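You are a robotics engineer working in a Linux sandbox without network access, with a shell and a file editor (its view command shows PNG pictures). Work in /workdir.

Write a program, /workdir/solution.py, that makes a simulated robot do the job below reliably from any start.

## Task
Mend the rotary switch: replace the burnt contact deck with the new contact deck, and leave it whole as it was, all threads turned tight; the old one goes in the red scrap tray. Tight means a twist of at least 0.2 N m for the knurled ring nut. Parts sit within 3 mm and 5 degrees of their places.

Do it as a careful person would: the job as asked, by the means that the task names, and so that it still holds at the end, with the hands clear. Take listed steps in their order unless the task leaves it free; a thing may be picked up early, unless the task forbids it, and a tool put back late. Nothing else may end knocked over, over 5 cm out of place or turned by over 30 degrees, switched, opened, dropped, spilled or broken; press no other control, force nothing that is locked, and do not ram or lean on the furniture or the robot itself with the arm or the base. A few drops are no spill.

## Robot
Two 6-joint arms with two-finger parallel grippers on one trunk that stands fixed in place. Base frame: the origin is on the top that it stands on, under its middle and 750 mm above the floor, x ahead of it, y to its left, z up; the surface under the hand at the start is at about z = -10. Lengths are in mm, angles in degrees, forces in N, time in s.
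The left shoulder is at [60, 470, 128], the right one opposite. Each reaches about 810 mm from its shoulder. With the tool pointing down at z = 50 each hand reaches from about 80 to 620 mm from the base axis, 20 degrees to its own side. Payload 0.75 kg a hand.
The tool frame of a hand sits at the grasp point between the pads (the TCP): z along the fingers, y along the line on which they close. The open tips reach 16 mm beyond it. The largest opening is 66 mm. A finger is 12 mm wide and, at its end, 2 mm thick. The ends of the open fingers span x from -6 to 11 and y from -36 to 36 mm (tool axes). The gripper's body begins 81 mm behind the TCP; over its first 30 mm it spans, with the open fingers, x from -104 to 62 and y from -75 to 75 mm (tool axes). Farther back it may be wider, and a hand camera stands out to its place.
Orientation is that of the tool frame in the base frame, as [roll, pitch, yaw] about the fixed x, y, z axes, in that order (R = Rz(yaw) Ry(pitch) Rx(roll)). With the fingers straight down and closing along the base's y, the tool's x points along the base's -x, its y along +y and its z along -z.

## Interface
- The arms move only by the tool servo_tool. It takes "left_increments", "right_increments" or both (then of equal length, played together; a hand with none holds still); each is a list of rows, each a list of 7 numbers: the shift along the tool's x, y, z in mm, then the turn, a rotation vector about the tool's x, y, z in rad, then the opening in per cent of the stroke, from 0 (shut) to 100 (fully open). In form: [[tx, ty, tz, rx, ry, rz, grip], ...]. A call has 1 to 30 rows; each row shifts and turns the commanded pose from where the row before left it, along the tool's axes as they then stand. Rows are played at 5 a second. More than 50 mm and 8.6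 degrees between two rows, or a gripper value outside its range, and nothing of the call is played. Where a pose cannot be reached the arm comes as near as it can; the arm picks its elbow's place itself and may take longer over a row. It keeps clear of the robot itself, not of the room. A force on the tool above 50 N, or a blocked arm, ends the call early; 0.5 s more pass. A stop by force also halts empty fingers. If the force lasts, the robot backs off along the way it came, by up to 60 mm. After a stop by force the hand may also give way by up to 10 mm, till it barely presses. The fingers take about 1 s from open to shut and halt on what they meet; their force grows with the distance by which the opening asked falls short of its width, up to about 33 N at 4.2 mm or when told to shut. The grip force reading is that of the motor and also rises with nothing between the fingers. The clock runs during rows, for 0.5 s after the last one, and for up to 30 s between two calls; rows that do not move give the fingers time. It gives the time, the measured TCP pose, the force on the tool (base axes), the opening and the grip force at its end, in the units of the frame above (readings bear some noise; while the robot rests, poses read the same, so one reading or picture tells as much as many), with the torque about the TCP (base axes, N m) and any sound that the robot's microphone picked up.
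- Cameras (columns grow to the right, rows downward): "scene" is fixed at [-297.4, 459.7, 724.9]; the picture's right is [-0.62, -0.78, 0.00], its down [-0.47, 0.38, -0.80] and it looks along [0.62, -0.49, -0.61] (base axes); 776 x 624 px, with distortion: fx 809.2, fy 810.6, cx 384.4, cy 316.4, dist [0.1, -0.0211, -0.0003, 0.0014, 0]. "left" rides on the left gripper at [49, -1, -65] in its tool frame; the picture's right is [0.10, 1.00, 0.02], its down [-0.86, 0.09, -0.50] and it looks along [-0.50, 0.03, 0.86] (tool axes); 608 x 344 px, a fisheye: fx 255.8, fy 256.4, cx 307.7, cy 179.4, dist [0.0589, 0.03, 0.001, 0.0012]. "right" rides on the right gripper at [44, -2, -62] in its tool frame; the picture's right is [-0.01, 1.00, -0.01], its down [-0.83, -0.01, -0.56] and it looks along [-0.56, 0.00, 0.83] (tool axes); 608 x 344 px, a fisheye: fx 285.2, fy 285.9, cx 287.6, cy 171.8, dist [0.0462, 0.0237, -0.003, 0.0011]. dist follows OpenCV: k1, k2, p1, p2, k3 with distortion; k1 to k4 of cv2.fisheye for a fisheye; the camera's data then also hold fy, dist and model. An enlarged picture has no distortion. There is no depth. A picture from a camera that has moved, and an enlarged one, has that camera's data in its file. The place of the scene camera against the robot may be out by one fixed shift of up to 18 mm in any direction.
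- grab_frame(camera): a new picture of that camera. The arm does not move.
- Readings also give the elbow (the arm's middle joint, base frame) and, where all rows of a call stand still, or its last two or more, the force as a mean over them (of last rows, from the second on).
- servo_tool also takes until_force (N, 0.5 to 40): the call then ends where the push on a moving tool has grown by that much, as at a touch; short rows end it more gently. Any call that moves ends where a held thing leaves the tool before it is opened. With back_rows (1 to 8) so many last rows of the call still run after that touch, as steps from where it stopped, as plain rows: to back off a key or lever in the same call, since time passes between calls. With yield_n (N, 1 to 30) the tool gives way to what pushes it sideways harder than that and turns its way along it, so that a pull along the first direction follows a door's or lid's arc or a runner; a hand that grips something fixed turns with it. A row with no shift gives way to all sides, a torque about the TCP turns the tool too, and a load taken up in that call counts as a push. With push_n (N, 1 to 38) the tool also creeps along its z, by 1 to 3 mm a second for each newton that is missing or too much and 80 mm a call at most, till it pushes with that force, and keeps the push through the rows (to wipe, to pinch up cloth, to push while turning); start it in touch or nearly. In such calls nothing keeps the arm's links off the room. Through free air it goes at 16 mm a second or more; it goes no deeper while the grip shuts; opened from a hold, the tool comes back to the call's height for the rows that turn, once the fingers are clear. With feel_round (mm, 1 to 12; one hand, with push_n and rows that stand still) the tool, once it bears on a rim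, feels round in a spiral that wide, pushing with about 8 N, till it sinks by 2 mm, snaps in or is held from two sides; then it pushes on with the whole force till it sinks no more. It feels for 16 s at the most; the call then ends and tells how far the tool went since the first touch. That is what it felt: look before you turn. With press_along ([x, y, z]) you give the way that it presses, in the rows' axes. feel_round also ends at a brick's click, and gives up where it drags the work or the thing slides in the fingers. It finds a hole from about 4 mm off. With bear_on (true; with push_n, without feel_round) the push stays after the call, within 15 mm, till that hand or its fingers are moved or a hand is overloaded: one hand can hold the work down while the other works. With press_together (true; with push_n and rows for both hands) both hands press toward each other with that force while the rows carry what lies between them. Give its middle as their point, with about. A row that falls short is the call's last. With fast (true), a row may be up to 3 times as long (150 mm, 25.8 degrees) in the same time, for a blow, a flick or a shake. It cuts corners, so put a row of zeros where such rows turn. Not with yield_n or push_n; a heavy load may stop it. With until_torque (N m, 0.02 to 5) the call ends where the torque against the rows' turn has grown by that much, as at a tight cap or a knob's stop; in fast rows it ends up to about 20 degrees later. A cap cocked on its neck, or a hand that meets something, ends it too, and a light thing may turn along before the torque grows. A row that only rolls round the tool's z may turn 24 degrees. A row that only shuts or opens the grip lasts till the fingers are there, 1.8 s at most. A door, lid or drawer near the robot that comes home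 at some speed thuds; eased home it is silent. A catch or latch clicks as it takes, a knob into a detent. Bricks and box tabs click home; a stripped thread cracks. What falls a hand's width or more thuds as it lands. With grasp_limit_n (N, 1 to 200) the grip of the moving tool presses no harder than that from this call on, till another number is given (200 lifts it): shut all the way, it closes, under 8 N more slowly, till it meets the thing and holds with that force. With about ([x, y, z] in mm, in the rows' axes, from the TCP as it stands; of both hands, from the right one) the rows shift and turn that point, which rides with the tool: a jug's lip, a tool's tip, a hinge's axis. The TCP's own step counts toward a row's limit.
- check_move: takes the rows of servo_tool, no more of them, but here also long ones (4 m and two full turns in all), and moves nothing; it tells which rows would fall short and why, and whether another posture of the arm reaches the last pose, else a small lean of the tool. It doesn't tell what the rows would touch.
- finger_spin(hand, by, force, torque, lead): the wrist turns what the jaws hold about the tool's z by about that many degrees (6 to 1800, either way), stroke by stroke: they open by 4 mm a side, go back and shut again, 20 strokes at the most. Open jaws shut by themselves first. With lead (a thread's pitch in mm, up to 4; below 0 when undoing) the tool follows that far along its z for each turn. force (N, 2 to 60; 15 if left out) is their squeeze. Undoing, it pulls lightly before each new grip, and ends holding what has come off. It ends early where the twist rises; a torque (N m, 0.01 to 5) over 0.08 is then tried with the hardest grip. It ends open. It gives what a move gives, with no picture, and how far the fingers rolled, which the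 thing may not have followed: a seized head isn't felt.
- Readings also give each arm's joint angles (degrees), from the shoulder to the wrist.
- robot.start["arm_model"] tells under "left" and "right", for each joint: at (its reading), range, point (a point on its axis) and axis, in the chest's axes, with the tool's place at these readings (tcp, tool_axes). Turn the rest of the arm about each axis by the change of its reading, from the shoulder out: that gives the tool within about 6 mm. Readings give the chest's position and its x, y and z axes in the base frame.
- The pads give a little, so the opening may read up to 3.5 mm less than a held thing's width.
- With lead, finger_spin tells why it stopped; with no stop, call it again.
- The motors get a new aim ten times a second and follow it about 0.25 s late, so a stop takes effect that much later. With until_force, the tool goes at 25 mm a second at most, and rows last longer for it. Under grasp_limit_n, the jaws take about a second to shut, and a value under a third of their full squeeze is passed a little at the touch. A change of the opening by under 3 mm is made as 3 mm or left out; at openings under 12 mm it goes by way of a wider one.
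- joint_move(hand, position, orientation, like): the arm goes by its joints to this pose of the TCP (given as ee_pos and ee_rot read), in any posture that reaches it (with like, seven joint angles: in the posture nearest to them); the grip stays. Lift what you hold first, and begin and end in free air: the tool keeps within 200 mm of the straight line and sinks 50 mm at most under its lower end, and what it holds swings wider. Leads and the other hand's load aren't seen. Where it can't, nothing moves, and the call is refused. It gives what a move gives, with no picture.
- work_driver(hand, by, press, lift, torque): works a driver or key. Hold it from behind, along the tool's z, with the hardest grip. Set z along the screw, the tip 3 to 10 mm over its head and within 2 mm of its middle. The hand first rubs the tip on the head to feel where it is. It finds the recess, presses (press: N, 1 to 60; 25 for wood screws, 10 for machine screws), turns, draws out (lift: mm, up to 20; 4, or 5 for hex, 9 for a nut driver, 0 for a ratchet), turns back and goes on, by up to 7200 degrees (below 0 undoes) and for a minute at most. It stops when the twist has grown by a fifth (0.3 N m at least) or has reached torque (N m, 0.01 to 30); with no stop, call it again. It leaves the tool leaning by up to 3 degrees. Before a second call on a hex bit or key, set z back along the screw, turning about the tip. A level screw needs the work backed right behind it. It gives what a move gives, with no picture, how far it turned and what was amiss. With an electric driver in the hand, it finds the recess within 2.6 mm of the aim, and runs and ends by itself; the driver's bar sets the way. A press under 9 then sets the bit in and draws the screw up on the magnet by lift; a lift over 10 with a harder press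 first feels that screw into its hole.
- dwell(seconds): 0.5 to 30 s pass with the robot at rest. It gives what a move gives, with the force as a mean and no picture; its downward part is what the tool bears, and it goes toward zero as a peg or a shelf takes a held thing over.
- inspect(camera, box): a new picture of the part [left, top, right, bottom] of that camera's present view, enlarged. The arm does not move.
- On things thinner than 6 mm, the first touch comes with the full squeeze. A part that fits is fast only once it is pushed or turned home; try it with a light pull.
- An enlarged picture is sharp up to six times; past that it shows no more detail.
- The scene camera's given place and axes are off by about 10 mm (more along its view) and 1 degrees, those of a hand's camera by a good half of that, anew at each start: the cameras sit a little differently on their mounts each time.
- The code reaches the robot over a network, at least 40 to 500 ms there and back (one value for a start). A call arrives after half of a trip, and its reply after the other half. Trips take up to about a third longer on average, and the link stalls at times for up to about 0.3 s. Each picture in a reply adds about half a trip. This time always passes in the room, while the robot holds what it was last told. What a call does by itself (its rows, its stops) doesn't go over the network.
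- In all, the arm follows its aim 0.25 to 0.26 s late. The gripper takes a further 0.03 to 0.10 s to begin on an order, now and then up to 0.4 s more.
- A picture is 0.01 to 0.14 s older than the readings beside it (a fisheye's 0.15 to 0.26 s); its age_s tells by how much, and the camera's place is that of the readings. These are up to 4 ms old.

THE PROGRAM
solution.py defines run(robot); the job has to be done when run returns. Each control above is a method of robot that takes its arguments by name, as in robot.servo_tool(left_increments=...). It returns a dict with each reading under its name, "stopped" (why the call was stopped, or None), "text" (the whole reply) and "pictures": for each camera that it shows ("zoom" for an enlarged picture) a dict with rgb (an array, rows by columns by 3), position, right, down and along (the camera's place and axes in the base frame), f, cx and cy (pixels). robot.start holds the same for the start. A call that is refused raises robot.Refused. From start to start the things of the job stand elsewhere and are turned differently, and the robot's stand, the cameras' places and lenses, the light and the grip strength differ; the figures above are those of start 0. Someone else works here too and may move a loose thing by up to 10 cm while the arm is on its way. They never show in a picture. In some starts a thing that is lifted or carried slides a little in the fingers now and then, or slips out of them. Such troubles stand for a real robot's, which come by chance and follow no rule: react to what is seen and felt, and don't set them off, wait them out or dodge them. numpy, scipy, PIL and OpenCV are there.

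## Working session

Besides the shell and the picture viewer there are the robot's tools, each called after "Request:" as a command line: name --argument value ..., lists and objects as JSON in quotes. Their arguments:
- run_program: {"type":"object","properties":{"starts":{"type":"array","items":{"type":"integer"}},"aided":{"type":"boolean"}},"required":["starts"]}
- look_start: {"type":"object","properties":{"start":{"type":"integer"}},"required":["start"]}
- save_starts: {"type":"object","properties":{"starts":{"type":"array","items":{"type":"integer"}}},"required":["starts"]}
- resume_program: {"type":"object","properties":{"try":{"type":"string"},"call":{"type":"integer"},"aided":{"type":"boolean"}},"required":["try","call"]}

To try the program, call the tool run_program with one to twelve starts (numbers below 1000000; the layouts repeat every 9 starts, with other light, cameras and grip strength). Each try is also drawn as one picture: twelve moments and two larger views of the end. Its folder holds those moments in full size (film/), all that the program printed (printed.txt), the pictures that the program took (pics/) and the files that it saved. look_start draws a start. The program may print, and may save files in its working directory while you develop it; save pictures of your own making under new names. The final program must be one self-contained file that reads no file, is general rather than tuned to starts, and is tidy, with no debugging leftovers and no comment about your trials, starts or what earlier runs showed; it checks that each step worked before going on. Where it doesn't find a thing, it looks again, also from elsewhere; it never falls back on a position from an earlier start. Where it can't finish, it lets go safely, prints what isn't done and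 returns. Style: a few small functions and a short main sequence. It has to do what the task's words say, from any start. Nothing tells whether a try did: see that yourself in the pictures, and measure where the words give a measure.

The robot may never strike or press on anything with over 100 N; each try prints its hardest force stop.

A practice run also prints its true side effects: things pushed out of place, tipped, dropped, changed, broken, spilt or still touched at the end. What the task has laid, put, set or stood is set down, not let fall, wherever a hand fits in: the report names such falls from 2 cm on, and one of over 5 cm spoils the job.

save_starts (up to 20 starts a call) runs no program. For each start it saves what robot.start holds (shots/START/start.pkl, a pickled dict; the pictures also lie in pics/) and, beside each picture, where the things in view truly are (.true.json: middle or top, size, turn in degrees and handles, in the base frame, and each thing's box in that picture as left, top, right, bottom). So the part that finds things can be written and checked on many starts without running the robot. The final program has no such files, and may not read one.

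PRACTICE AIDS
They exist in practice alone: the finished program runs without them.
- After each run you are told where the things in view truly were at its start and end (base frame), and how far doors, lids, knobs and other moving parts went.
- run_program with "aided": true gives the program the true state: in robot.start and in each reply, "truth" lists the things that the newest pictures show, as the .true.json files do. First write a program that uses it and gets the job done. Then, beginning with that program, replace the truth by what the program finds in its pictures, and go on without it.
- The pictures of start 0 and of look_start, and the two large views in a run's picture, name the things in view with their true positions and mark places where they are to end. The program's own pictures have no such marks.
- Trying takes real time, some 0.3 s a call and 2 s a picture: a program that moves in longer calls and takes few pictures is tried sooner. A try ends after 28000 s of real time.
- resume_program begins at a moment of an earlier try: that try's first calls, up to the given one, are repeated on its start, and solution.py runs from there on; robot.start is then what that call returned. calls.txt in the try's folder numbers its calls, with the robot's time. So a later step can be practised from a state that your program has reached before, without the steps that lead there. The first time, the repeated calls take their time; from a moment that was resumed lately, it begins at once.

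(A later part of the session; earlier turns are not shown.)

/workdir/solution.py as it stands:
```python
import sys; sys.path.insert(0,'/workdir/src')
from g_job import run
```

View /tmp/o.png

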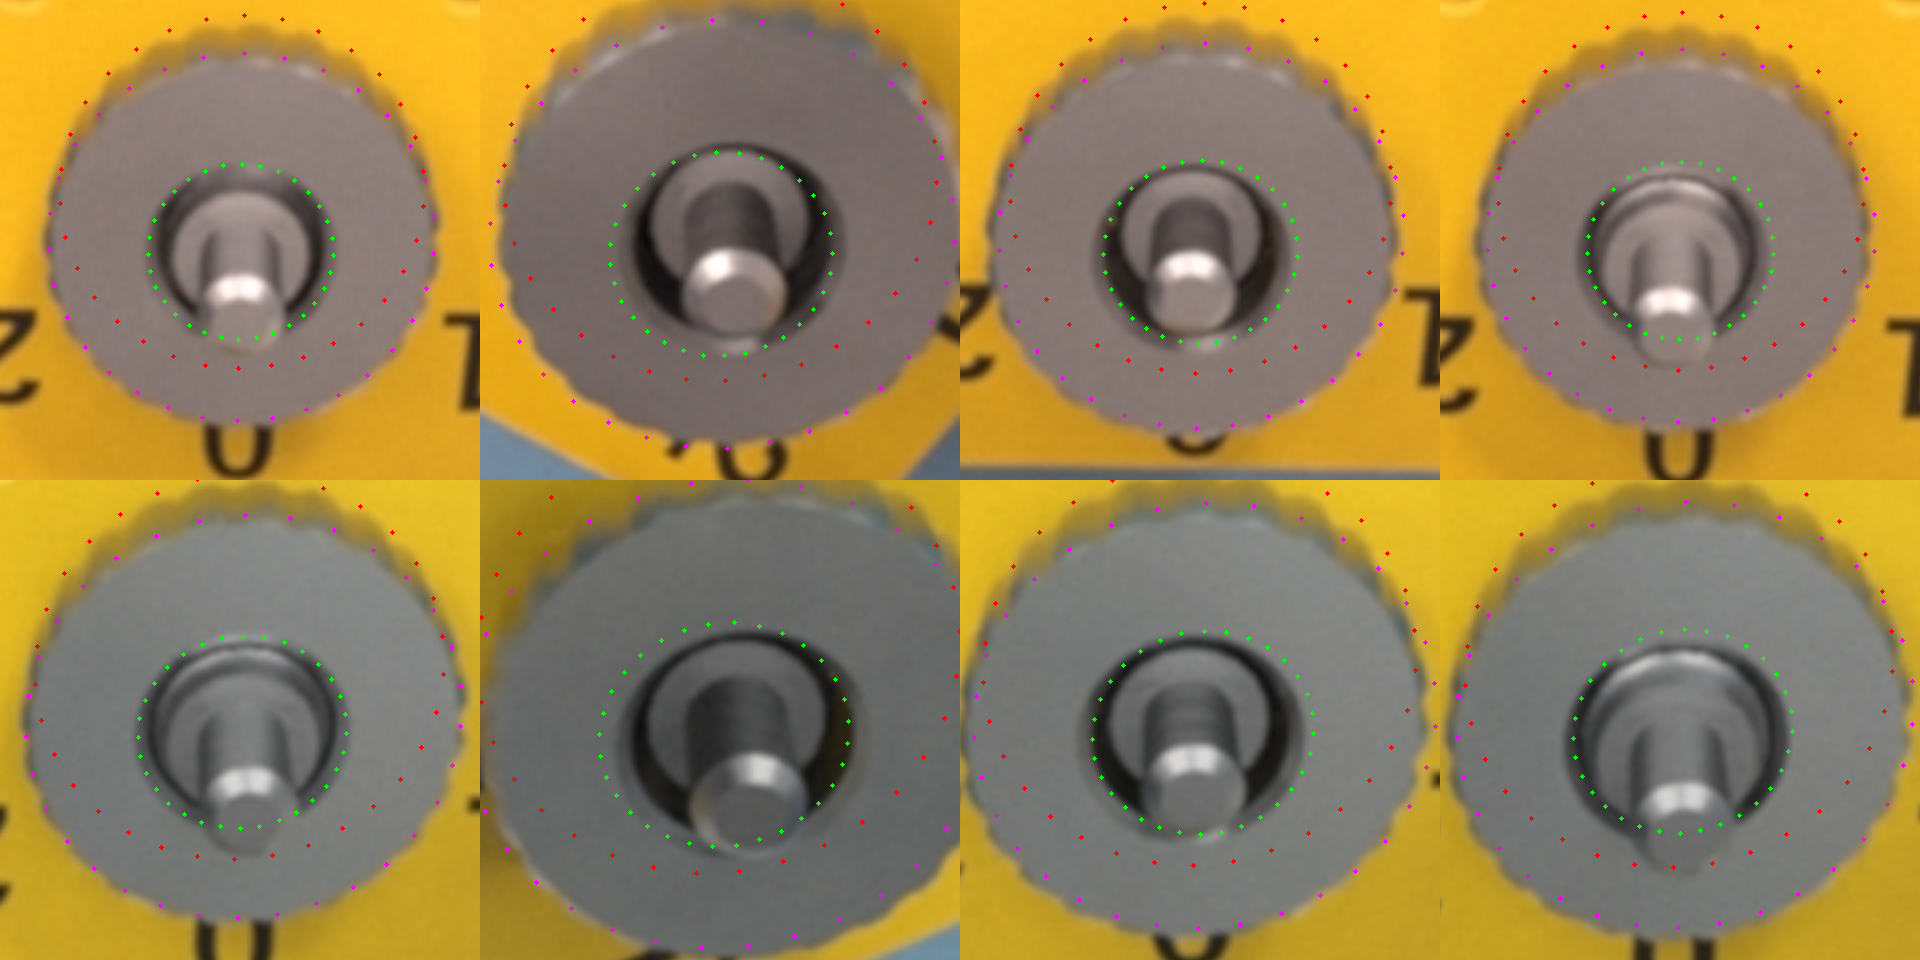

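```bash
cd /workdir && wc -l src/*.py && cat src/a_geometry.py src/devtools.py src/c_parts.py
```

```text
   63 src/a_geometry.py
  200 src/b_vision.py
   90 src/c_parts.py
   41 src/d_search.py
   25 src/devtools.py
  196 src/e_arm.py
  183 src/f_bench.py
  295 src/g_job.py
 1093 total
import cv2
import numpy as np
from scipy.spatial.transform import Rotation

norm = np.linalg.norm


class Trouble(Exception):
    """A step could not be done."""


class Setback(Trouble):
    """A step went wrong in a way that calls for looking again and another try."""


from devtools import log, keep  # DEV


# ---------------------------------------------------------------- poses

def pose(position=(0, 0, 0), turn=(0, 0, 0)):
    """4x4 pose from a position and a rotation matrix or a rotation vector in degrees."""
    T = np.eye(4)
    T[:3, 3] = position
    T[:3, :3] = turn if np.ndim(turn) == 2 else cv2.Rodrigues(np.radians(turn))[0]
    return T


def shift(x=0.0, y=0.0, z=0.0):
    return pose((x, y, z))


def spin(degrees):
    return pose(turn=(0, 0, degrees))


def inv(T):
    return pose(-T[:3, :3].T @ T[:3, 3], T[:3, :3].T)


def twist(T):
    """Pose as [x, y, z, rx, ry, rz] in mm and degrees."""
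    return np.r_[T[:3, 3], Rotation.from_matrix(T[:3, :3]).as_rotvec(degrees=True)]


def untwist(v):
    return pose(v[:3], v[3:])


def apply(T, points):
    return np.asarray(points, float) @ T[:3, :3].T + T[:3, 3]


def yaw_of(T):
    return np.degrees(np.arctan2(T[1, 0], T[0, 0]))


def tilt_of(T):
    return np.degrees(np.arccos(np.clip(T[2, 2], -1, 1)))


def wrap(degrees, period=360):
    return (degrees + period / 2) % period - period / 2
import pickle, numpy as np
np.set_printoptions(precision=2,suppress=True,linewidth=250)
STATE=dict(n=0,t=0,bench=None)
import os
OUT=open('log.txt','a',buffering=1) if os.path.exists('solution.py') and os.getcwd()!='/workdir' else None
def log(*w): print(*[round(float(x),2) if isinstance(x,(float,np.floating)) else x for x in w],file=OUT)
def keep(arm,data):
    b=STATE['bench']; meta={k:v for k,v in data.items() if k!='rgb'}
    d=dict(meta=meta,tool=arm.tool,mount=arm.mount,reading=arm.reading,width=arm.width,backdrop=arm.view.backdrop,side=arm.side,load=arm.load and arm.load.name,grip=getattr(arm,'grip',None))
    if b is not None: d.update(S=b.switch,s=b.scale,stack=[p.name for p in b.stack],places={p.name:p.place for p in b.things})
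    pickle.dump(d,open(f"{STATE['n']:04d}.pkl",'wb'))
class Log:
    def __init__(s,r): s.r=r; s.start=r.start; s.Refused=r.Refused
    def __getattr__(s,name):
        if name.startswith('__'): raise AttributeError(name)
        def call(**k):
            r=getattr(s.r,name)(**k); STATE['n']+=1; n=STATE['n']
            if name=='servo_tool':
                a='right' if 'right_increments' in k else 'left'
                extra=[l for l in r['text'].split('\n') if not l.startswith(('left_','right_','left joints','right joints','chest','time')) and 'so far' not in l[:40]]
                log(f"      #{n} {a[0]} t{r['time']} n{len(k[a+'_increments'])}",r[a+'_ee_pos'],r[a+'_ee_rot'],'F',r[a+'_force'],'M',r[a+'_wrist_torque'],'w',r[a+'_grip_width'],*extra)
            elif name in('inspect','grab_frame'):
                log(f'      #{n} picture',*[f"{t['name'].split()[-1][:4] if 'burnt' not in t['name'] else 'burnt'}{t['centre']}{t['yaw']}/{t.get('tilt')}" for t in r.get('truth',[]) if isinstance(t,dict) and 'centre' in t and 'leaf' not in t['name']])
            return r
        return call
from b_vision import *


# ---------------------------------------------------------------- the parts, in mm for a 54 mm scale plate
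# A part's origin is under its middle; y runs the way the knob points, and the guide pins stand at -y.

GREY, BLACK, BEIGE, YELLOW, LABEL = (150, 152, 160), (25, 25, 27), (200, 195, 160), (225, 190, 30), (235, 220, 100)
RED, WHITE, COPPER, SLATE, STEEL = (190, 45, 45), (225, 225, 225), (215, 135, 85), (85, 80, 70), (170, 170, 175)
BROWN, SOOT, OCHRE, MIRROR = (80, 58, 44), (42, 42, 44), (130, 100, 20), (np.nan,) * 3
PINS = ((-15.87, -15.87), (15.87, -15.87))


def rect(x0, x1, y0, y1):
    x0, x1 = sorted((x0, x1))
    return np.array([(x0, y0), (x1, y0), (x1, y1), (x0, y1)], float)


def block(x, y):
    return rect(-x, x, -y, y)


def disc(radius, middle=(0, 0), n=32):
    angles = np.arange(n) * 2 * np.pi / n
    return np.c_[np.cos(angles), np.sin(angles)] * radius * (1 + (np.pi / n) ** 2 / 3) + middle


def mirrored(*half):
    return np.r_[half, np.array(half)[::-1] * (-1, 1)]


def prism(outline, z0, z1, colour, top=None):
    level = np.ones(len(outline))
    return np.c_[outline, z0 * level], np.c_[outline if top is None else top, z1 * level], colour


def paint(outline, z, colour):
    return prism(outline, z, z, colour)


def body_solids():
    return [prism(block(60.67, 46.69), 0, 5.91, GREY), paint(rect(-32.72, 32.72, -43.95, -26.84), 7.62, LABEL),
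            prism(block(37.31, 23.36), 8.2, 9.82, BLACK), prism(block(22.3, 22.3), 9.82, 19.04, BLACK),
            prism(block(22.28, 22.28), 19.04, 48.63, BEIGE)]


def burnt_solids():
    return [prism(block(22.28, 22.28), 0, 14.8, BROWN), paint(rect(-20.5, 20.5, -11.6, 15.2), 15, SOOT),
            paint(disc(6.22), 15, (10, 10, 10)), *(paint(disc(2.45, pin, 16), 14.8, BLACK) for pin in PINS)]


def deck_solids():
    solids = [prism(block(22.28, 22.28), 0, 14.4, BEIGE),
              paint(mirrored((19.03, -11.6), (20.53, -10.1), (20.53, 13.7), (19.03, 15.2)), 15, SLATE),
              paint(disc(9.43), 15, WHITE), paint(disc(6.22), 15, SLATE)]
    for k in (-1, 1):
        solids += [paint(rect(k * 9.81, k * 20.55, y, y + 5), 15, COPPER) for y in (-9.39, 7.15)]
        solids.append(paint(rect(k * 10.18, k * 13.46, -8.57, 11.24), 15, WHITE))
    return solids + [paint(disc(2.45, pin, 16), 14.4, SLATE) for pin in PINS]


def plate_solids():
    return [prism(block(27, 27), 0, 7.89, YELLOW), paint(disc(6.22), 7.89, OCHRE),
            *(paint(disc(2.41, pin, 16), 7.89, OCHRE) for pin in PINS)]


def nut_solids():
    return [prism(disc(13.6), 1.2, 9.6, MIRROR), paint(disc(13.1), 10.2, STEEL), paint(disc(6.5), 10.2, MIRROR)]


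def knob_solids():
    return [prism(disc(10.14), 0, 12.5, RED),
            prism(mirrored((3.6, -21.3), (6.22, -18.64), (6.22, 13.29), (1.67, 22.97)), 12.5, 25.96, RED),
            paint(rect(-1.11, 1.11, -2.97, 21.68), 26.65, WHITE)]


def tray_solids():
    walls = [rect(-62, 62, -47, -44), rect(-62, 62, 44, 47), rect(-62, -59, -44, 44), rect(59, 62, -44, 44)]
    return [paint(block(59, 44), 4, RED), *(prism(wall, 0, 22, RED) for wall in walls)]


def finger_shape(width, z0=-45.0, z1=16.0):
    """Both fingers between two depths, in the tool's frame."""
    tip = np.array([(-2.6, -0.08), (7.6, -0.08), (7.6, 1.28), (-2.6, 1.28)])
    flare = (np.array([(-17.5, 4.13), (21.3, 4.13), (15.5, 20.1), (-17.5, 20.1)]) - tip) / 41
    near, far = (tip + flare * (16 - z) + (0, width / 2) for z in (z0, z1))
    return Shape([prism((near * (1, k))[::k], z0, z1, (30, 30, 32), (far * (1, k))[::k]) for k in (1, -1)])


def placed(solids, scale, z=0.0):
    return [((lower + (0, 0, z)) * scale, (upper + (0, 0, z)) * scale, colour) for lower, upper, colour in solids]
```

```bash
cd /workdir && cat src/e_arm.py
```

```text
from d_search import *


# ---------------------------------------------------------------- one arm

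DOWN = pose(turn=(0, 180, 0))
MOVING_JOINTS = [0, 1, 3, 4, 5, 6]
DRAG = np.array([0.15, 1.0, 0.6, 0.3, 0.35, 0.1])  # degrees by which friction holds a joint back
STRETCH = 595.0  # farthest that the wrist is sent from the shoulder
# Points on the outside of the open hand: its fingers, its rail, the camera's bracket and the motor's box.
HAND = np.array([(x, k * y, z) for k in (-1, 1) for x0, x1, y, z in (
    (-3, 8, 35, 14), (-12, 15, 46, -10), (-20, 20, 62, -45), (-27, 27, 75, -85), (25, 66, 14, -55), (-112, -30, 23, -108),
    (-112, -30, 0, -108)) for x in np.linspace(x0, x1, 4)])


def hanging(position, yaw=0.0, lean=0.0):
    """The tool with its fingers down, leant about the line on which they close."""
    return shift(*position) @ spin(yaw) @ DOWN @ pose(turn=(0, lean, 0))


class Arm:
    """An arm, with what is known of its friction and of how its readings and its camera's mount are off."""

    def __init__(self, robot, side):
        self.robot, self.side = robot, side
        model, chest = robot.start["arm_model"][side], np.array(robot.start["chest position"])
        self.zero = np.array(model["at"])[MOVING_JOINTS]
        self.pivots = np.array(model["point"])[MOVING_JOINTS] + chest
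        self.axes = np.array(model["axis"])[MOVING_JOINTS]
        self.rest = pose(model["tcp"] + chest, Rotation.from_matrix(np.transpose(model["tool_axes"])).as_matrix())
        self.shoulder, self.wrist = self.pivots[1], apply(inv(self.rest), self.pivots[4])
        self.sign = np.sign(self.shoulder[1])
        self.note(robot.start)
        self.command, self.opening, self.squeeze = self.reading, 100.0, 200
        self.load, self.grip = None, None
        self.view = Picture(robot.start["pictures"][side])
        self.mount = inv(self.reading) @ self.view.place
        self.skew, self.offset = np.eye(3), np.array([0, 0, 6.0])
        self.friction = {1: [7.0], -1: [7.0]}
        self.lead = np.c_[np.zeros(6), DRAG]
        self.lead_doubt = np.tile(np.diag([0.25, 0.04]), (6, 1, 1))

    def note(self, reply):
        def value(name):
            return np.array(reply[f"{self.side}_{name}"], float)

        self.reading = pose(value("ee_pos"), Rotation.from_euler("xyz", value("ee_rot"), degrees=True).as_matrix())
        self.joints, self.width = value("joint angles")[MOVING_JOINTS], float(value("grip_width"))
        self.force, self.torque = value("force"), value("wrist_torque")
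        return reply

    @property
    def tool(self):
        """Where the tool truly is."""
        return pose(self.reading[:3, 3] + self.offset, self.skew @ self.reading[:3, :3])

    def anchor(self, seen, true):
        """Take in that a thing which the hand sees at one pose truly stands at another."""
        tool = true @ inv(seen) @ self.tool
        self.offset, self.skew = tool[:3, 3] - self.reading[:3, 3], tool[:3, :3] @ self.reading[:3, :3].T

    def as_read(self, T):
        return pose(T[:3, 3] - self.offset, self.skew.T @ T[:3, :3])

    def forward(self, joints):
        T = np.eye(4)
        for pivot, axis, angle in zip(self.pivots, self.axes, joints - self.zero):
            T = T @ pose(pivot, axis * angle) @ pose(-pivot)
        return T @ self.rest

    def jacobian(self):
        """The tool's twist for one degree of each joint."""
        back = inv(self.forward(self.joints))
        return np.array([twist(back @ self.forward(self.joints + 0.01 * j)) for j in np.eye(6)]).T / 0.01

    def bearing(self, T):
        x, y, _ = T[:3, 3] - self.shoulder
        return np.degrees(np.arctan2(y, x))

    def roll_at(self, T):
        """The turn of the last joint, anticlockwise from above, with the tool at T."""
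        return wrap(yaw_of(T @ DOWN) - self.bearing(T))

    def overreach(self, T):
        """The level vector by which T lies too far from the shoulder."""
        x, y, z = apply(self.as_read(T), self.wrist) - self.shoulder
        return np.array([x, y, 0]) * max(0, 1 - np.sqrt(STRETCH ** 2 - z ** 2) / np.hypot(x, y))

    def line(self, start, goal, stride):
        """Poses up to the goal, at most stride mm apart, turning the way that the last joint allows."""
        turn = self.roll_at(goal) + self.bearing(goal) - self.roll_at(start) - self.bearing(start)
        way, lean = goal[:3, 3] - start[:3, 3], twist(inv(spin(turn) @ start) @ goal)[3:]
        count = int(max(norm(way) / stride, (abs(turn) + norm(lean)) / 8)) + 1
        return [pose(start[:3, 3] + k * way, (spin(k * turn) @ start @ pose(turn=k * lean))[:3, :3])
                for k in np.arange(1, count + 1) / count]

    def play(self, poses):
        """Command these poses, one row each."""
        for first in range(0, len(poses), 30):
            rows = []
            for T in poses[first:first + 30]:
                step = twist(inv(self.command) @ T)
                rows.append([*step[:3].tolist(), *np.radians(step[3:]).tolist(), self.opening])
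                self.command = T
                self.lead_doubt += np.diag([0.25, 0.02]) * norm(step[:3]) / 300
            stopped = self.note(self.robot.servo_tool(**{f"{self.side}_increments": rows}, grasp_limit_n=self.squeeze))["stopped"]
            if stopped:
                self.command = self.reading
                self.lead_doubt += np.diag([1.0, 0.0])
                raise Setback(stopped)

    def go(self, T, stride=25.0):
        """A long move through free air."""
        self.play(self.line(self.command, self.as_read(pose(-self.overreach(T)) @ T), stride))

    def glide(self, T, stride=8.0, free=True):
        """A short straight move, each joint led by its sag and friction; what a free move misses corrects these."""
        goal, J, before = self.as_read(pose(-self.overreach(T)) @ T), self.jacobian(), self.reading
        turns = np.linalg.solve(J, twist(inv(before) @ goal))
        ways = np.c_[np.ones(6), np.sign(turns) * (np.abs(turns) > 0.2 * DRAG)]
        lead = untwist(J @ (self.lead * ways).sum(axis=1))
        self.play(self.line(self.command, before @ lead, 25) + self.line(before @ lead, goal @ lead, stride))
        miss = np.linalg.solve(self.jacobian(), twist(inv(self.reading) @ goal))
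        telling = free & ((np.abs(turns - miss) > 0.1 * DRAG) | (np.abs(miss) > 0.3 * DRAG))
        spread = (self.lead_doubt * ways[:, None]).sum(axis=2)
        gain = spread * (telling / ((spread * ways).sum(axis=1) + 0.02))[:, None]
        self.lead = np.clip(self.lead + gain * miss[:, None], (-2.5, 0), 2.5)
        self.lead_doubt -= gain[:, :, None] * spread[:, None]
        log('     glide', turns, 'miss', twist(inv(self.reading) @ goal), miss, 'lead', self.lead.T.ravel())

    def reach(self, T, within=1.0):
        """Glide to T, and again while the tool is farther off than within mm."""
        for _ in range(5):
            if norm(twist(inv(self.tool) @ T) * (1, 1, 0.7, 0.6, 0.6, 0.6)) < within:
                return
            self.glide(T)

    def creep(self, height, force):
        """Go straight down or up to a height in small steps; False where more than force N holds the tool back."""
        way, J = np.sign(height - self.tool[2, 3]), self.jacobian()
        turns = np.linalg.solve(J, np.r_[self.reading[2, :3] * way, 0, 0, 0])
        lead = self.lead[:, 0] + self.lead[:, 1] * np.sign(turns) * (np.abs(turns) > 0.15 * np.abs(turns).max())
        self.play(self.line(self.command, self.reading @ untwist(J @ lead), 4))
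        while way * (height - self.tool[2, 3]) > 0:
            before = self.tool[2, 3]
            self.play([shift(z=2 * way) @ self.command])
            moved, push = way * (self.tool[2, 3] - before), -way * self.force[2]
            log('     creep', self.tool[:3, 3], self.force, np.median(self.friction[way][-15:]))
            if push > min(np.median(self.friction[way][-15:]) + force + 4 * (moved > 0.6), 40):
                return False
            if moved > 1.4:
                self.friction[way].append(push)
        return True

    def rise(self, mm):
        self.play(self.line(self.command, shift(z=mm) @ self.command, 6))

    def roll(self, degrees, stride=23.0):
        """Turn the last joint alone, anticlockwise from above."""
        count = int(abs(degrees) / stride) + 1
        self.play([self.command @ spin(-degrees * (i + 1) / count) for i in range(count)])

    def open_to(self, mm, squeeze=200):
        self.opening, self.squeeze = float(np.clip(mm / 0.66, 0, 100)), squeeze
        self.play([self.command])

    def look(self, wide=False):
        """A picture from the hand at rest: the whole view, or its middle enlarged."""
        self.note(self.robot.dwell(seconds=0.5))
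        if wide:
            data = self.robot.grab_frame(camera=self.side)["pictures"][self.side]
        else:
            middle = int(self.view.project(apply(self.view.place @ inv(self.mount), (0, 0, 30)))[0])
            half = int(self.view.size[1]) // 2
            data = self.robot.inspect(camera=self.side, box=[middle - half, 0, middle + half, half * 3 // 2])["pictures"]["zoom"]
        keep(self, data)  # DEV
        return Picture(data, self.tool @ self.mount, self.view.backdrop, [(finger_shape(self.width), self.tool)])

    def calibrate(self):
        """Learn the table's colour, and where the camera sits on the hand from how it sees the fingers."""
        self.view = self.look(wide=True)
        bare_table(self.view)
        self.open_to(36)
        picture, tips, knuckles = self.look(), finger_shape(self.width, -14), finger_shape(self.width, -45, -14)
        fits = []
        for depth in range(-15, 16, 5):
            T = pose(picture.place[:3, 2] * depth) @ self.tool
            picture.fingers = [(knuckles, T)]
            _, T = slide(picture, tips, T, 15)
            for reaches in ((16, 10), (6, 4, 3)):
                picture.fingers = [(knuckles, T)]
                share, T = fit(picture, tips, T, (10, 10, 10, 0.003, 0.003, 0.003), reaches=reaches)
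            fits.append((share, T))
        log('mount', best(fits)[0], (inv(best(fits)[1]) @ picture.place - self.mount)[:3, 3])
        self.mount = inv(best(fits)[1]) @ picture.place
        self.open_to(66)
```

```bash
cd /workdir && cat src/g_job.py
```

```text
from f_bench import *


# ---------------------------------------------------------------- picking up and putting down

def plan_grasp(bench, arm, part):
    """The best grasp of a part for this arm: its strain, the turn of a part that is alike all round, the hand's yaw."""
    def strain(turn, yaw):
        at_switch = abs(arm.roll_at(bench.switch @ part.grasp(yaw)))
        return bench.strain(arm, part.place @ spin(turn) @ part.grasp(yaw), part) + max(0, at_switch - 168) + at_switch / 400

    return min((strain(turn, yaw), turn, yaw) for turn in part.alike for yaw in part.yaws)


def look_at(bench, arm, part):
    """Look from close by where a part lies."""
    if part in bench.stack:
        return arm.anchor(sight_switch(bench, arm), bench.switch)
    score, T = match_near(arm.look(), part.shape, [part.place @ spin(yaw) for yaw in range(0, 360, 30)], 40)
    log('  look_at', part.name, score, twist(inv(part.place) @ T))
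    if part is bench.nut:
        T = T @ spin(yaw_of(part.place) - yaw_of(T))
    part.place = T if score > 0.55 else None
    if part.place is None:
        raise Setback(f"the {part.name} is not where it was")


def check_hold(bench, arm):
    """Look how the held part lies between the fingers."""
    part, picture = arm.load, arm.look()
    picture.fingers = [(finger_shape(arm.width, -45, apply(arm.grip, part.shape.corners)[:, 2].min()), arm.tool)]
    axes = np.abs(arm.grip[:3, :3].T)
    doubt = np.r_[axes @ (3, 1, 3), axes @ ((0.7, 1, 0.01) if part is bench.nut else (1, 2, 1.5))]
    below = [(bench.switch_shape(), bench.switch)]
    guesses = [arm.tool @ shift(x, 0, z) @ arm.grip for x in (0, -3, 3) for z in (0, -2, 3)]
    share, T = best(fit(picture, part.shape, T, doubt, below) for T in guesses)
    log('  held', part.name, share, 'moved', twist(inv(arm.tool @ arm.grip) @ T), 'in tool', (inv(arm.tool) @ T)[:3, 3], 'w', arm.width)
    if share > 0.35:
        arm.grip = inv(arm.tool) @ T


def pick(bench, arm, part):
    """Grip a part, on the table or on the spindle, and lift it clear."""
    retire(bench, bench.other(arm))
    _, turn, yaw = plan_grasp(bench, arm, part)
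    part.place, grasp = part.place @ spin(turn), part.grasp(yaw)
    log('pick', arm.side, part.name, yaw, twist(part.place))
    arm.open_to(part.span + 28)
    travel(bench, arm, shift(z=45) @ part.place @ grasp)
    for _ in range(4):
        look_at(bench, arm, part)
        if bench.strain(arm, part.place @ grasp, part) > plan_grasp(bench, arm, part)[0] + 1:
            raise Setback(f"the {part.name} calls for another grasp")
        if norm(twist(inv(arm.tool) @ shift(z=20) @ part.place @ grasp)) < 5:
            break
        travel(bench, arm, shift(z=20) @ part.place @ grasp)
    else:
        raise Setback(f"the hand doesn't get over the {part.name}")
    arm.reach(shift(z=16) @ part.place @ grasp, 1.5)
    arm.reach(part.place @ grasp, 1.2)
    arm.open_to(0)
    log('  gripped', arm.width, part.span, twist(inv(arm.tool) @ part.place @ grasp))
    if abs(arm.width - part.span + 1) > 3.5:
        arm.open_to(part.span + 28)
        raise Setback(f"the fingers missed the {part.name}")
    x, _, z = (inv(arm.tool) @ part.place @ grasp)[:3, 3]
    arm.load, arm.grip = part, shift(x, 0, z) @ inv(grasp)
    if part in bench.stack:
        draw_off(bench, arm, part)
    else:
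        arm.glide(shift(z=25) @ arm.tool)
    part.place = None
    check_hold(bench, arm)


def draw_off(bench, arm, part):
    """Pull the gripped part straight up until it is off the spindle."""
    if not arm.creep(arm.tool[2, 3] + 8, 32 if part is bench.knob else 15):
        arm.glide(arm.tool, free=False)
        let_go(arm)
        raise Setback(f"the {part.name} doesn't come off")
    arm.rise(bench.knob.entry - bench.stack.pop(part))


def let_go(arm):
    """Open the fingers and take them up and away."""
    part, arm.load = arm.load, None
    part.place = arm.tool @ arm.grip
    arm.open_to(part.span + 14)
    arm.glide(shift(z=35) @ arm.tool, free=False)


def put_down(bench, arm, T):
    """Lower the held part at T until it touches, and let go."""
    log('put_down', arm.side, arm.load.name, twist(T))
    travel(bench, arm, shift(z=26) @ T @ inv(arm.grip))
    check_hold(bench, arm)
    arm.glide(shift(z=16) @ T @ inv(arm.grip))
    arm.creep((T @ inv(arm.grip))[2, 3] - 12, 4)
    log('  touched at', twist(inv(T) @ arm.tool @ arm.grip))
    if (arm.tool @ arm.grip - T)[2, 3] > 11:
        bench.bare &= norm(GRID - T[:3, 3], axis=-1) > 30
        raise Setback(f"something lies under the {arm.load.name}")
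    let_go(arm)


def free_spot(bench, part, arms):
    """A pose on the bare table, well clear of other things, where these arms can handle the part."""
    free = cv2.morphologyEx(bench.bare.astype(np.uint8), cv2.MORPH_CLOSE, np.ones((3, 3)))
    for x, y, radius, _ in bench.obstacles(part):
        free &= norm(GRID - (x, y, 0), axis=-1) > radius
    merit = np.minimum(cv2.distanceTransform(free, cv2.DIST_L2, 5) * CELL, 72)
    merit -= 0.03 * norm(GRID - bench.switch[:3, 3], axis=-1) + np.maximum(0, 150 - GRID[..., 0])
    for arm in arms:
        stretch = norm((GRID - arm.shoulder)[..., :2], axis=-1)
        merit -= np.interp(stretch, (0, 290, 380, 530, 1000), (600, 0, 0, 10, 950))
    spot = pose(GRID.reshape(-1, 3)[np.argmax(merit)])
    return min((spot @ spin(yaw) for yaw in range(0, 360, 10)), key=lambda T: handling(bench, part, T, arms))


def handling(bench, part, T, arms):
    """The strain of putting the part at T with the arm that holds it, and of taking it there with the others."""
    return sum(bench.strain(arm, T @ inv(arm.grip), part) + abs(wrap(yaw_of(T) - yaw_of(arm.tool @ arm.grip))) / 150
               if arm.load else min(bench.strain(arm, T @ part.grasp(yaw), part) for yaw in part.yaws) for arm in arms)


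def bring_near(bench, arm, part):
    """See that the arm holds the part or can take it; the other arm passes it across the table if need be."""
    helper = bench.other(arm)
    if arm.load:
        return
    if not helper.load:
        if part.place is None:
            _, part.place = seek(bench, part.name, part.shape)
        if plan_grasp(bench, arm, part)[0] < max(3, plan_grasp(bench, helper, part)[0]):
            return
        pick(bench, helper, part)
    put_down(bench, helper, free_spot(bench, part, bench.arms))


# ---------------------------------------------------------------- work on the spindle

def view_switch(bench, yaw):
    """Bring the empty hand over the switch and tie its readings to it for this yaw."""
    arm = bench.worker
    retire(bench, bench.other(arm))
    travel(bench, arm, bench.switch @ hanging((0, 0, 128 * bench.scale + 10 * (bench.knob in bench.stack)), yaw))
    arm.open_to(66)
    arm.anchor(sight_switch(bench, arm), bench.switch)


def seat_error(bench, part):
    """How far a part on the spindle is seen to be from its seat."""
    picture, rest = bench.worker.look(), bench.switch_shape(without=part)
    share, T = best(fit(picture, part.shape, bench.switch @ shift(z=z), (1, 1, 4, 1, 1, 2), [(rest, bench.switch)])
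                    for z in np.arange(part.seat, bench.knob.entry + 2, 3))
    _, switch = fit(picture, rest, bench.switch, (3, 3, 3, 1, 1, 1), above=[(part.shape, T)])
    error = twist(inv(switch @ shift(z=part.seat)) @ T)
    log('  seat', part.name, share, error, twist(inv(bench.switch) @ switch))
    return error


def lower_onto(bench, arm, depth, force):
    """Feel the held part down the spindle to this depth, trying round about the axis where it meets a rim."""
    part = arm.load
    travel(bench, arm, bench.switch @ shift(z=bench.knob.entry + 14) @ inv(arm.grip))
    for attempt in range(14):
        aside = spin(137.5 * attempt)[:2, 0] * 0.8 * np.sqrt(attempt)
        for height in sorted({bench.knob.entry if attempt == 0 else part.entry, part.entry})[::-1]:
            check_hold(bench, arm)
            arm.reach(bench.switch @ shift(*aside, height + 4) @ inv(arm.grip), 0.8)
        log('  try', attempt, aside, twist(inv(bench.switch) @ arm.tool @ arm.grip))
        arm.creep(depth + inv(arm.grip)[2, 3] - 6, force)
        log('  down', twist(inv(bench.switch) @ arm.tool @ arm.grip), depth, arm.force)
        if (arm.tool @ arm.grip)[2, 3] < depth + 3:
            return
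        arm.glide(shift(z=part.entry + 9 - (arm.tool @ arm.grip)[2, 3]) @ arm.tool, free=False)
    arm.rise(25)
    put_down(bench, arm, free_spot(bench, part, [arm]))
    raise Setback(f"the {part.name} doesn't go onto the spindle")


def turn_nut(bench, degrees, squeeze=200):
    """One stroke of the wrist with the nut in the fingers, anticlockwise from above; leaves it gripped."""
    arm = bench.worker
    arm.open_to(bench.nut.span + 14)
    arm.roll(-degrees / 2 - arm.roll_at(arm.command))
    arm.reach(hanging(apply(bench.switch, (0, 0, bench.nut.seat + 20)), yaw_of(arm.tool @ DOWN)), 1.2)
    arm.open_to(0, squeeze)
    if abs(arm.width - bench.nut.span + 1) > 4:
        raise Setback("the fingers missed the ring nut")
    arm.roll(degrees)
    log('  stroke', arm.torque[2], arm.width, (inv(bench.switch) @ arm.tool)[:3, 3])


# ---------------------------------------------------------------- the steps of the job

def take_off(bench, part):
    arm = bench.worker
    if part is bench.nut and part in bench.stack:
        view_switch(bench, 90)
        for _ in range(7):
            turn_nut(bench, 310)
        arm.open_to(part.span + 14)
        bench.stack[part] = part.seat + 4.4 * bench.scale
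    if part in bench.stack:
        part.place = bench.switch @ shift(z=bench.stack[part])
        pick(bench, arm, part)
    if arm.load:
        put_down(bench, arm, free_spot(bench, part, [arm]))


def discard(bench, part):
    tray = bench.tray
    arm = min(bench.arms, key=lambda arm: norm(tray.place[:3, 3] - arm.shoulder))
    if part in bench.stack:
        part.place = bench.switch @ shift(z=bench.stack[part])
    bring_near(bench, arm, part)
    if not arm.load:
        pick(bench, arm, part)
    turn = min(range(0, 360, 90), key=lambda yaw: handling(bench, part, tray.place @ shift(z=40) @ spin(yaw), [arm]))
    travel(bench, arm, tray.place @ shift(z=130) @ spin(turn) @ inv(arm.grip) @ shift(x=-25))
    picture = arm.look()
    picture.fingers.append((part.shape, arm.tool @ arm.grip))
    score, T = match_near(picture, tray.shape, [tray.place @ spin(yaw) for yaw in range(0, 180, 20)], 40)
    log('tray', score, twist(inv(tray.place) @ T))
    tray.place = shift(*T[:2, 3]) @ spin(yaw_of(tray.place) + wrap(yaw_of(T) - yaw_of(tray.place), 180))
    put_down(bench, arm, tray.place @ shift(z=4) @ spin(turn))


def put_on(bench, part):
    arm = bench.worker
    bring_near(bench, arm, part)
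    if not arm.load:
        view_switch(bench, plan_grasp(bench, arm, part)[2])
        pick(bench, arm, part)
    depth = part.seat + 4.4 * bench.scale * (part is bench.nut)
    lower_onto(bench, arm, depth + 5 * (part is bench.knob), 6)
    if part is bench.knob:
        arm.creep(0, 32)
        log('  pushed', twist(inv(bench.switch) @ arm.tool @ arm.grip), depth, arm.force)
        check_hold(bench, arm)
        arm.glide(arm.tool, free=False)
    let_go(arm)
    bench.stack[part] = depth
    arm.open_to(66)
    seat_error(bench, part)


def tighten(bench, nut):
    arm = bench.worker
    view_switch(bench, 90)
    for _ in range(7):
        turn_nut(bench, -310, 10)
    turn_nut(bench, -1)
    for i in range(16):
        arm.roll(-1 if i < 6 else -3)
        log('  tighten', twist(inv(arm.reading) @ arm.command)[5], arm.torque[2], arm.width)
    arm.open_to(nut.span + 14)
    bench.stack[nut] = nut.seat
    view_switch(bench, 90)
    seat_error(bench, nut)


def persist(bench, step, part):
    """Do a step; after a setback, get the hands clear and take it up again from how things then stand."""
    for _ in range(4):
        try:
            log('STEP', step.__name__, part.name)
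            return step(bench, part)
        except Setback as setback:
            log('SETBACK', setback)
            reason = setback
            for arm in bench.arms:
                arm.note(arm.robot.dwell(seconds=1))
                if arm.load and arm.width < arm.load.span - 6:
                    log('LOST', arm.load.name)
                    arm.load.place, arm.load = None, None
    raise Trouble(reason)


def run(robot):
    import devtools; robot = devtools.Log(robot)  # DEV
    bench = Bench(robot)
    devtools.STATE['bench'] = bench  # DEV
    steps = [(take_off, bench.knob), (take_off, bench.nut), (take_off, bench.plate), (discard, bench.burnt),
             (put_on, bench.deck), (put_on, bench.plate), (put_on, bench.nut), (tighten, bench.nut), (put_on, bench.knob)]
    try:
        survey(bench)
        for step, part in steps:
            persist(bench, step, part)
    except Trouble as trouble:
        print("Not done:", trouble)
    for arm in bench.arms:
        retire(bench, arm)
```

```bash
cd /workdir && cat src/f_bench.py
```

```text
from e_arm import *


# ---------------------------------------------------------------- what stands where

class Thing:
    """A loose thing. Its underside is at seat when it is home on the spindle, and first meets the spindle at entry.

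    It is gripped with the TCP hold mm above its underside, across span mm, with the hand at one of the yaws.
    Turned by one of the angles in alike, it is as before.
    """

    def __init__(self, name, solids, seat=0.0, entry=0.0, hold=0.0, span=0.0, yaws=(0, 180), alike=(0,)):
        self.name, self.solids, self.shape = name, solids, Shape(solids)
        self.seat, self.entry, self.hold, self.span, self.yaws = seat, entry, hold, span, yaws
        self.alike, self.place = alike, None

    def resize(self, factor):
        self.solids = placed(self.solids, factor)
        self.shape = Shape(self.solids)
        self.seat, self.entry, self.span = self.seat * factor, self.entry * factor, self.span * factor

    def grasp(self, yaw):
        """The tool's pose in the thing's frame."""
        return hanging((0, 0, self.hold), yaw) @ shift(x=-2)


class Bench:
    """The arms and all that is known of the table, whose top is at z = 0."""

    def __init__(self, robot):
        self.arms = [Arm(robot, "left"), Arm(robot, "right")]
        self.body, self.tray = Thing("switch", body_solids()), Thing("scrap tray", tray_solids())
        self.burnt = Thing("burnt deck", burnt_solids(), 48.63, 82.4, 19, 44.6)
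        self.deck = Thing("new deck", deck_solids(), 48.63, 82.4, 19, 44.6)
        self.plate = Thing("scale plate", plate_solids(), 63.6, 82.4, 17.5, 54)
        self.nut = Thing("ring nut", nut_solids(), 71.8, 82.4, 18, 26.5, (90,), range(0, 360, 30))
        self.knob = Thing("knob", knob_solids(), 82.82, 94.2, 30.5, 12.4, (90, 270))
        self.things = [self.tray, self.burnt, self.deck, self.plate, self.nut, self.knob]
        self.stack = {part: part.seat for part in (self.burnt, self.plate, self.nut, self.knob)}
        self.switch, self.scale, self.worker = None, 1.0, None
        self.bare = np.zeros(GRID.shape[:2], bool)

    def resize(self, factor):
        self.scale *= factor
        for thing in (self.body, *self.things[1:]):
            thing.resize(factor)
        self.stack = {part: part.seat for part in self.stack}

    def switch_shape(self, without=None):
        """The switch with the parts that are on it now."""
        parts = [placed(part.solids, 1, z) for part, z in self.stack.items() if part is not without]
        return Shape(sum(parts, self.body.solids))

    def other(self, arm):
        return self.arms[arm is self.arms[0]]

    def obstacles(self, without):
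        """Upright cylinders (x, y, radius, height) round the robot's post, the switch and what lies on the table."""
        found = [(0, 0, 52, 75), (0, 0, 29, 120), (0, 0, 19, 900)]
        found += [(*self.switch[:2, 3], radius * self.scale, top * self.scale) for radius, top in ((38, 73), (14, 95))]
        for thing in self.things:
            if thing.place is not None and thing is not without and thing not in self.stack:
                found.append((*thing.place[:2, 3], thing.shape.radius, 2 * thing.shape.middle[2]))
        return np.array(found)

    def strain(self, arm, T, part):
        """How ill the tool's pose T suits an arm: under 1 where it is in reach and clear of all but the part."""
        x, y, radius, top = self.obstacles(part).T
        points = apply(T, HAND)[:, None]
        depth = np.minimum(radius - np.hypot(points[..., 0] - x, points[..., 1] - y), top - points[..., 2]).max()
        cramped = max(0, 250 - norm(T[:2, 3] - arm.shoulder[:2]))
        roll = abs(arm.roll_at(T))
        return max(0, depth + 8) + norm(arm.overreach(shift(z=50) @ T)) + cramped + max(0, roll - 165) + roll / 200


# ---------------------------------------------------------------- moving about and looking

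def travel(bench, arm, T):
    """Move over everything on the table to T."""
    cruise = max(152 * bench.scale, T[2, 3])
    if norm((T - arm.tool)[:2, 3]) > 12 or abs(arm.roll_at(T) - arm.roll_at(arm.tool)) > 20:
        if arm.tool[2, 3] < cruise - 5:
            arm.glide(shift(z=cruise - arm.tool[2, 3]) @ arm.tool, 15)
        arm.go(shift(z=cruise - T[2, 3]) @ T)
    arm.glide(T, 15)


def home(arm, yaw=20):
    return hanging((250, 270 * arm.sign, 215), -yaw * arm.sign)


def retire(bench, arm):
    if norm((home(arm) - arm.tool)[:3, 3]) > 30:
        travel(bench, arm, home(arm))


def scan(bench, arms, yaws):
    """Wide pictures all over the table, from hands that turn on the spot."""
    for arm in bench.arms:
        retire(bench, arm)
    for arm in arms:
        for yaw in yaws:
            arm.go(home(arm, yaw))
            yield arm, arm.look(wide=True)


def seek(bench, name, shape, views=()):
    """Find a shape in the given views, or else in new ones; gives the arm that saw it, and its pose."""
    for yaws in ((), (-15, 25, 65, 105), (150, 85, 45, 5, -50, -100)):
        views = scan(bench, bench.arms, yaws) if yaws else views
        score, found = best((score, (arm, T)) for arm, picture in views for score, T in [hunt(picture, shape)])
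        log('seek', name, score, found and found[0].side, found and twist(found[1]))
        if score > 0.62:
            return found
    raise Trouble(f"the {name} is nowhere to be seen")


def sight_switch(bench, arm, rough=False):
    """The switch's pose as the hand sees it."""
    picture, shape = arm.look(), bench.switch_shape()
    share, T = fit(picture, shape, bench.switch, (5, 5, 5, 1.5, 1.5, 2))
    if rough or share < 0.7:
        guesses = [bench.switch @ spin(yaw + flip) for yaw in (-8, 0, 8) for flip in {0, 180 * rough}]
        slid = [slide(picture, shape, guess, 50)[1] for guess in guesses]
        share, T = best(fit(picture, shape, T, (20, 20, 20, 6, 6, 10), reaches=(24, 16, 10, 6, 4, 3)) for T in slid)
    log('  switch', share, twist(inv(bench.switch) @ T))
    if share < 0.5:
        raise Setback("the switch doesn't look as it should")
    return T


def upright(T):
    """The turn that stands T upright."""
    return pose(turn=np.degrees(np.cross(T[:3, 2], (0, 0, 1))))


def settle_switch(bench, arm, seen):
    """Take the switch to stand level on the table where this hand sees it."""
    tcp = pose(arm.tool[:3, 3])
    level = tcp @ upright(seen) @ inv(tcp) @ seen
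    bench.switch = shift(*level[:2, 3]) @ spin(yaw_of(level))
    arm.anchor(seen, bench.switch)


def measure_switch(bench, arm):
    """Find the switch's size and heading from how it seems to shift as the hand moves over it."""
    eyes, sights = [], []
    for x, y in ((-35, 10), (35, 10), (35, -25), (-35, -25), (0, 0)):
        arm.glide(bench.switch @ hanging((x, y, 158), 90), 15)
        seen = sight_switch(bench, arm)
        eyes.append((arm.tool @ arm.mount)[:3, 3])
        sights.append(apply(seen, (0, 0, 55)) - eyes[-1])
    eyes, sights = ((np.array(v) - np.mean(v, axis=0)) @ (1, 1j, 0) for v in (eyes, sights))
    ratio = -np.vdot(sights, eyes) / np.vdot(sights, sights)
    log('measure', abs(ratio) * bench.scale, np.angle(ratio, deg=True), np.abs(eyes + ratio * sights))
    bench.resize(abs(ratio))
    bench.switch = bench.switch @ spin(np.angle(ratio, deg=True))
    arm.anchor(seen, bench.switch)
    settle_switch(bench, arm, sight_switch(bench, arm))


def survey(bench):
    """Find the switch, tie both hands' readings to it, then map the table and find the new deck and the tray."""
    for arm in bench.arms:
        arm.go(home(arm))
        arm.calibrate()
    bench.resize(1.03)
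    settle_switch(bench, *seek(bench, "switch", bench.switch_shape()))
    near, far = sorted(bench.arms, key=lambda arm: norm(bench.switch[:3, 3] - arm.shoulder))
    travel(bench, near, hanging(bench.switch[:3, 3] + (0, 0, 185)))
    settle_switch(bench, near, sight_switch(bench, near, rough=True))
    measure_switch(bench, near)
    retire(bench, near)
    travel(bench, far, bench.switch @ hanging((0, 15, 190), 90))
    far.anchor(sight_switch(bench, far, rough=True), bench.switch)
    views = list(scan(bench, bench.arms, (105, 65, 25, -15)))
    bench.bare = np.any([bare_table(picture) for _, picture in views], axis=0)
    for thing in (bench.deck, bench.tray):
        _, thing.place = seek(bench, thing.name, thing.shape, views)
    by_tray = min(bench.arms, key=lambda arm: norm(bench.tray.place[:3, 3] - arm.shoulder))
    bench.worker = by_tray if norm((bench.switch[:3, 3] - by_tray.shoulder)[:2]) < STRETCH - 40 else near
    log('worker', bench.worker.side, twist(bench.switch), [(twist(pose(a.offset, a.skew))) for a in bench.arms])
```

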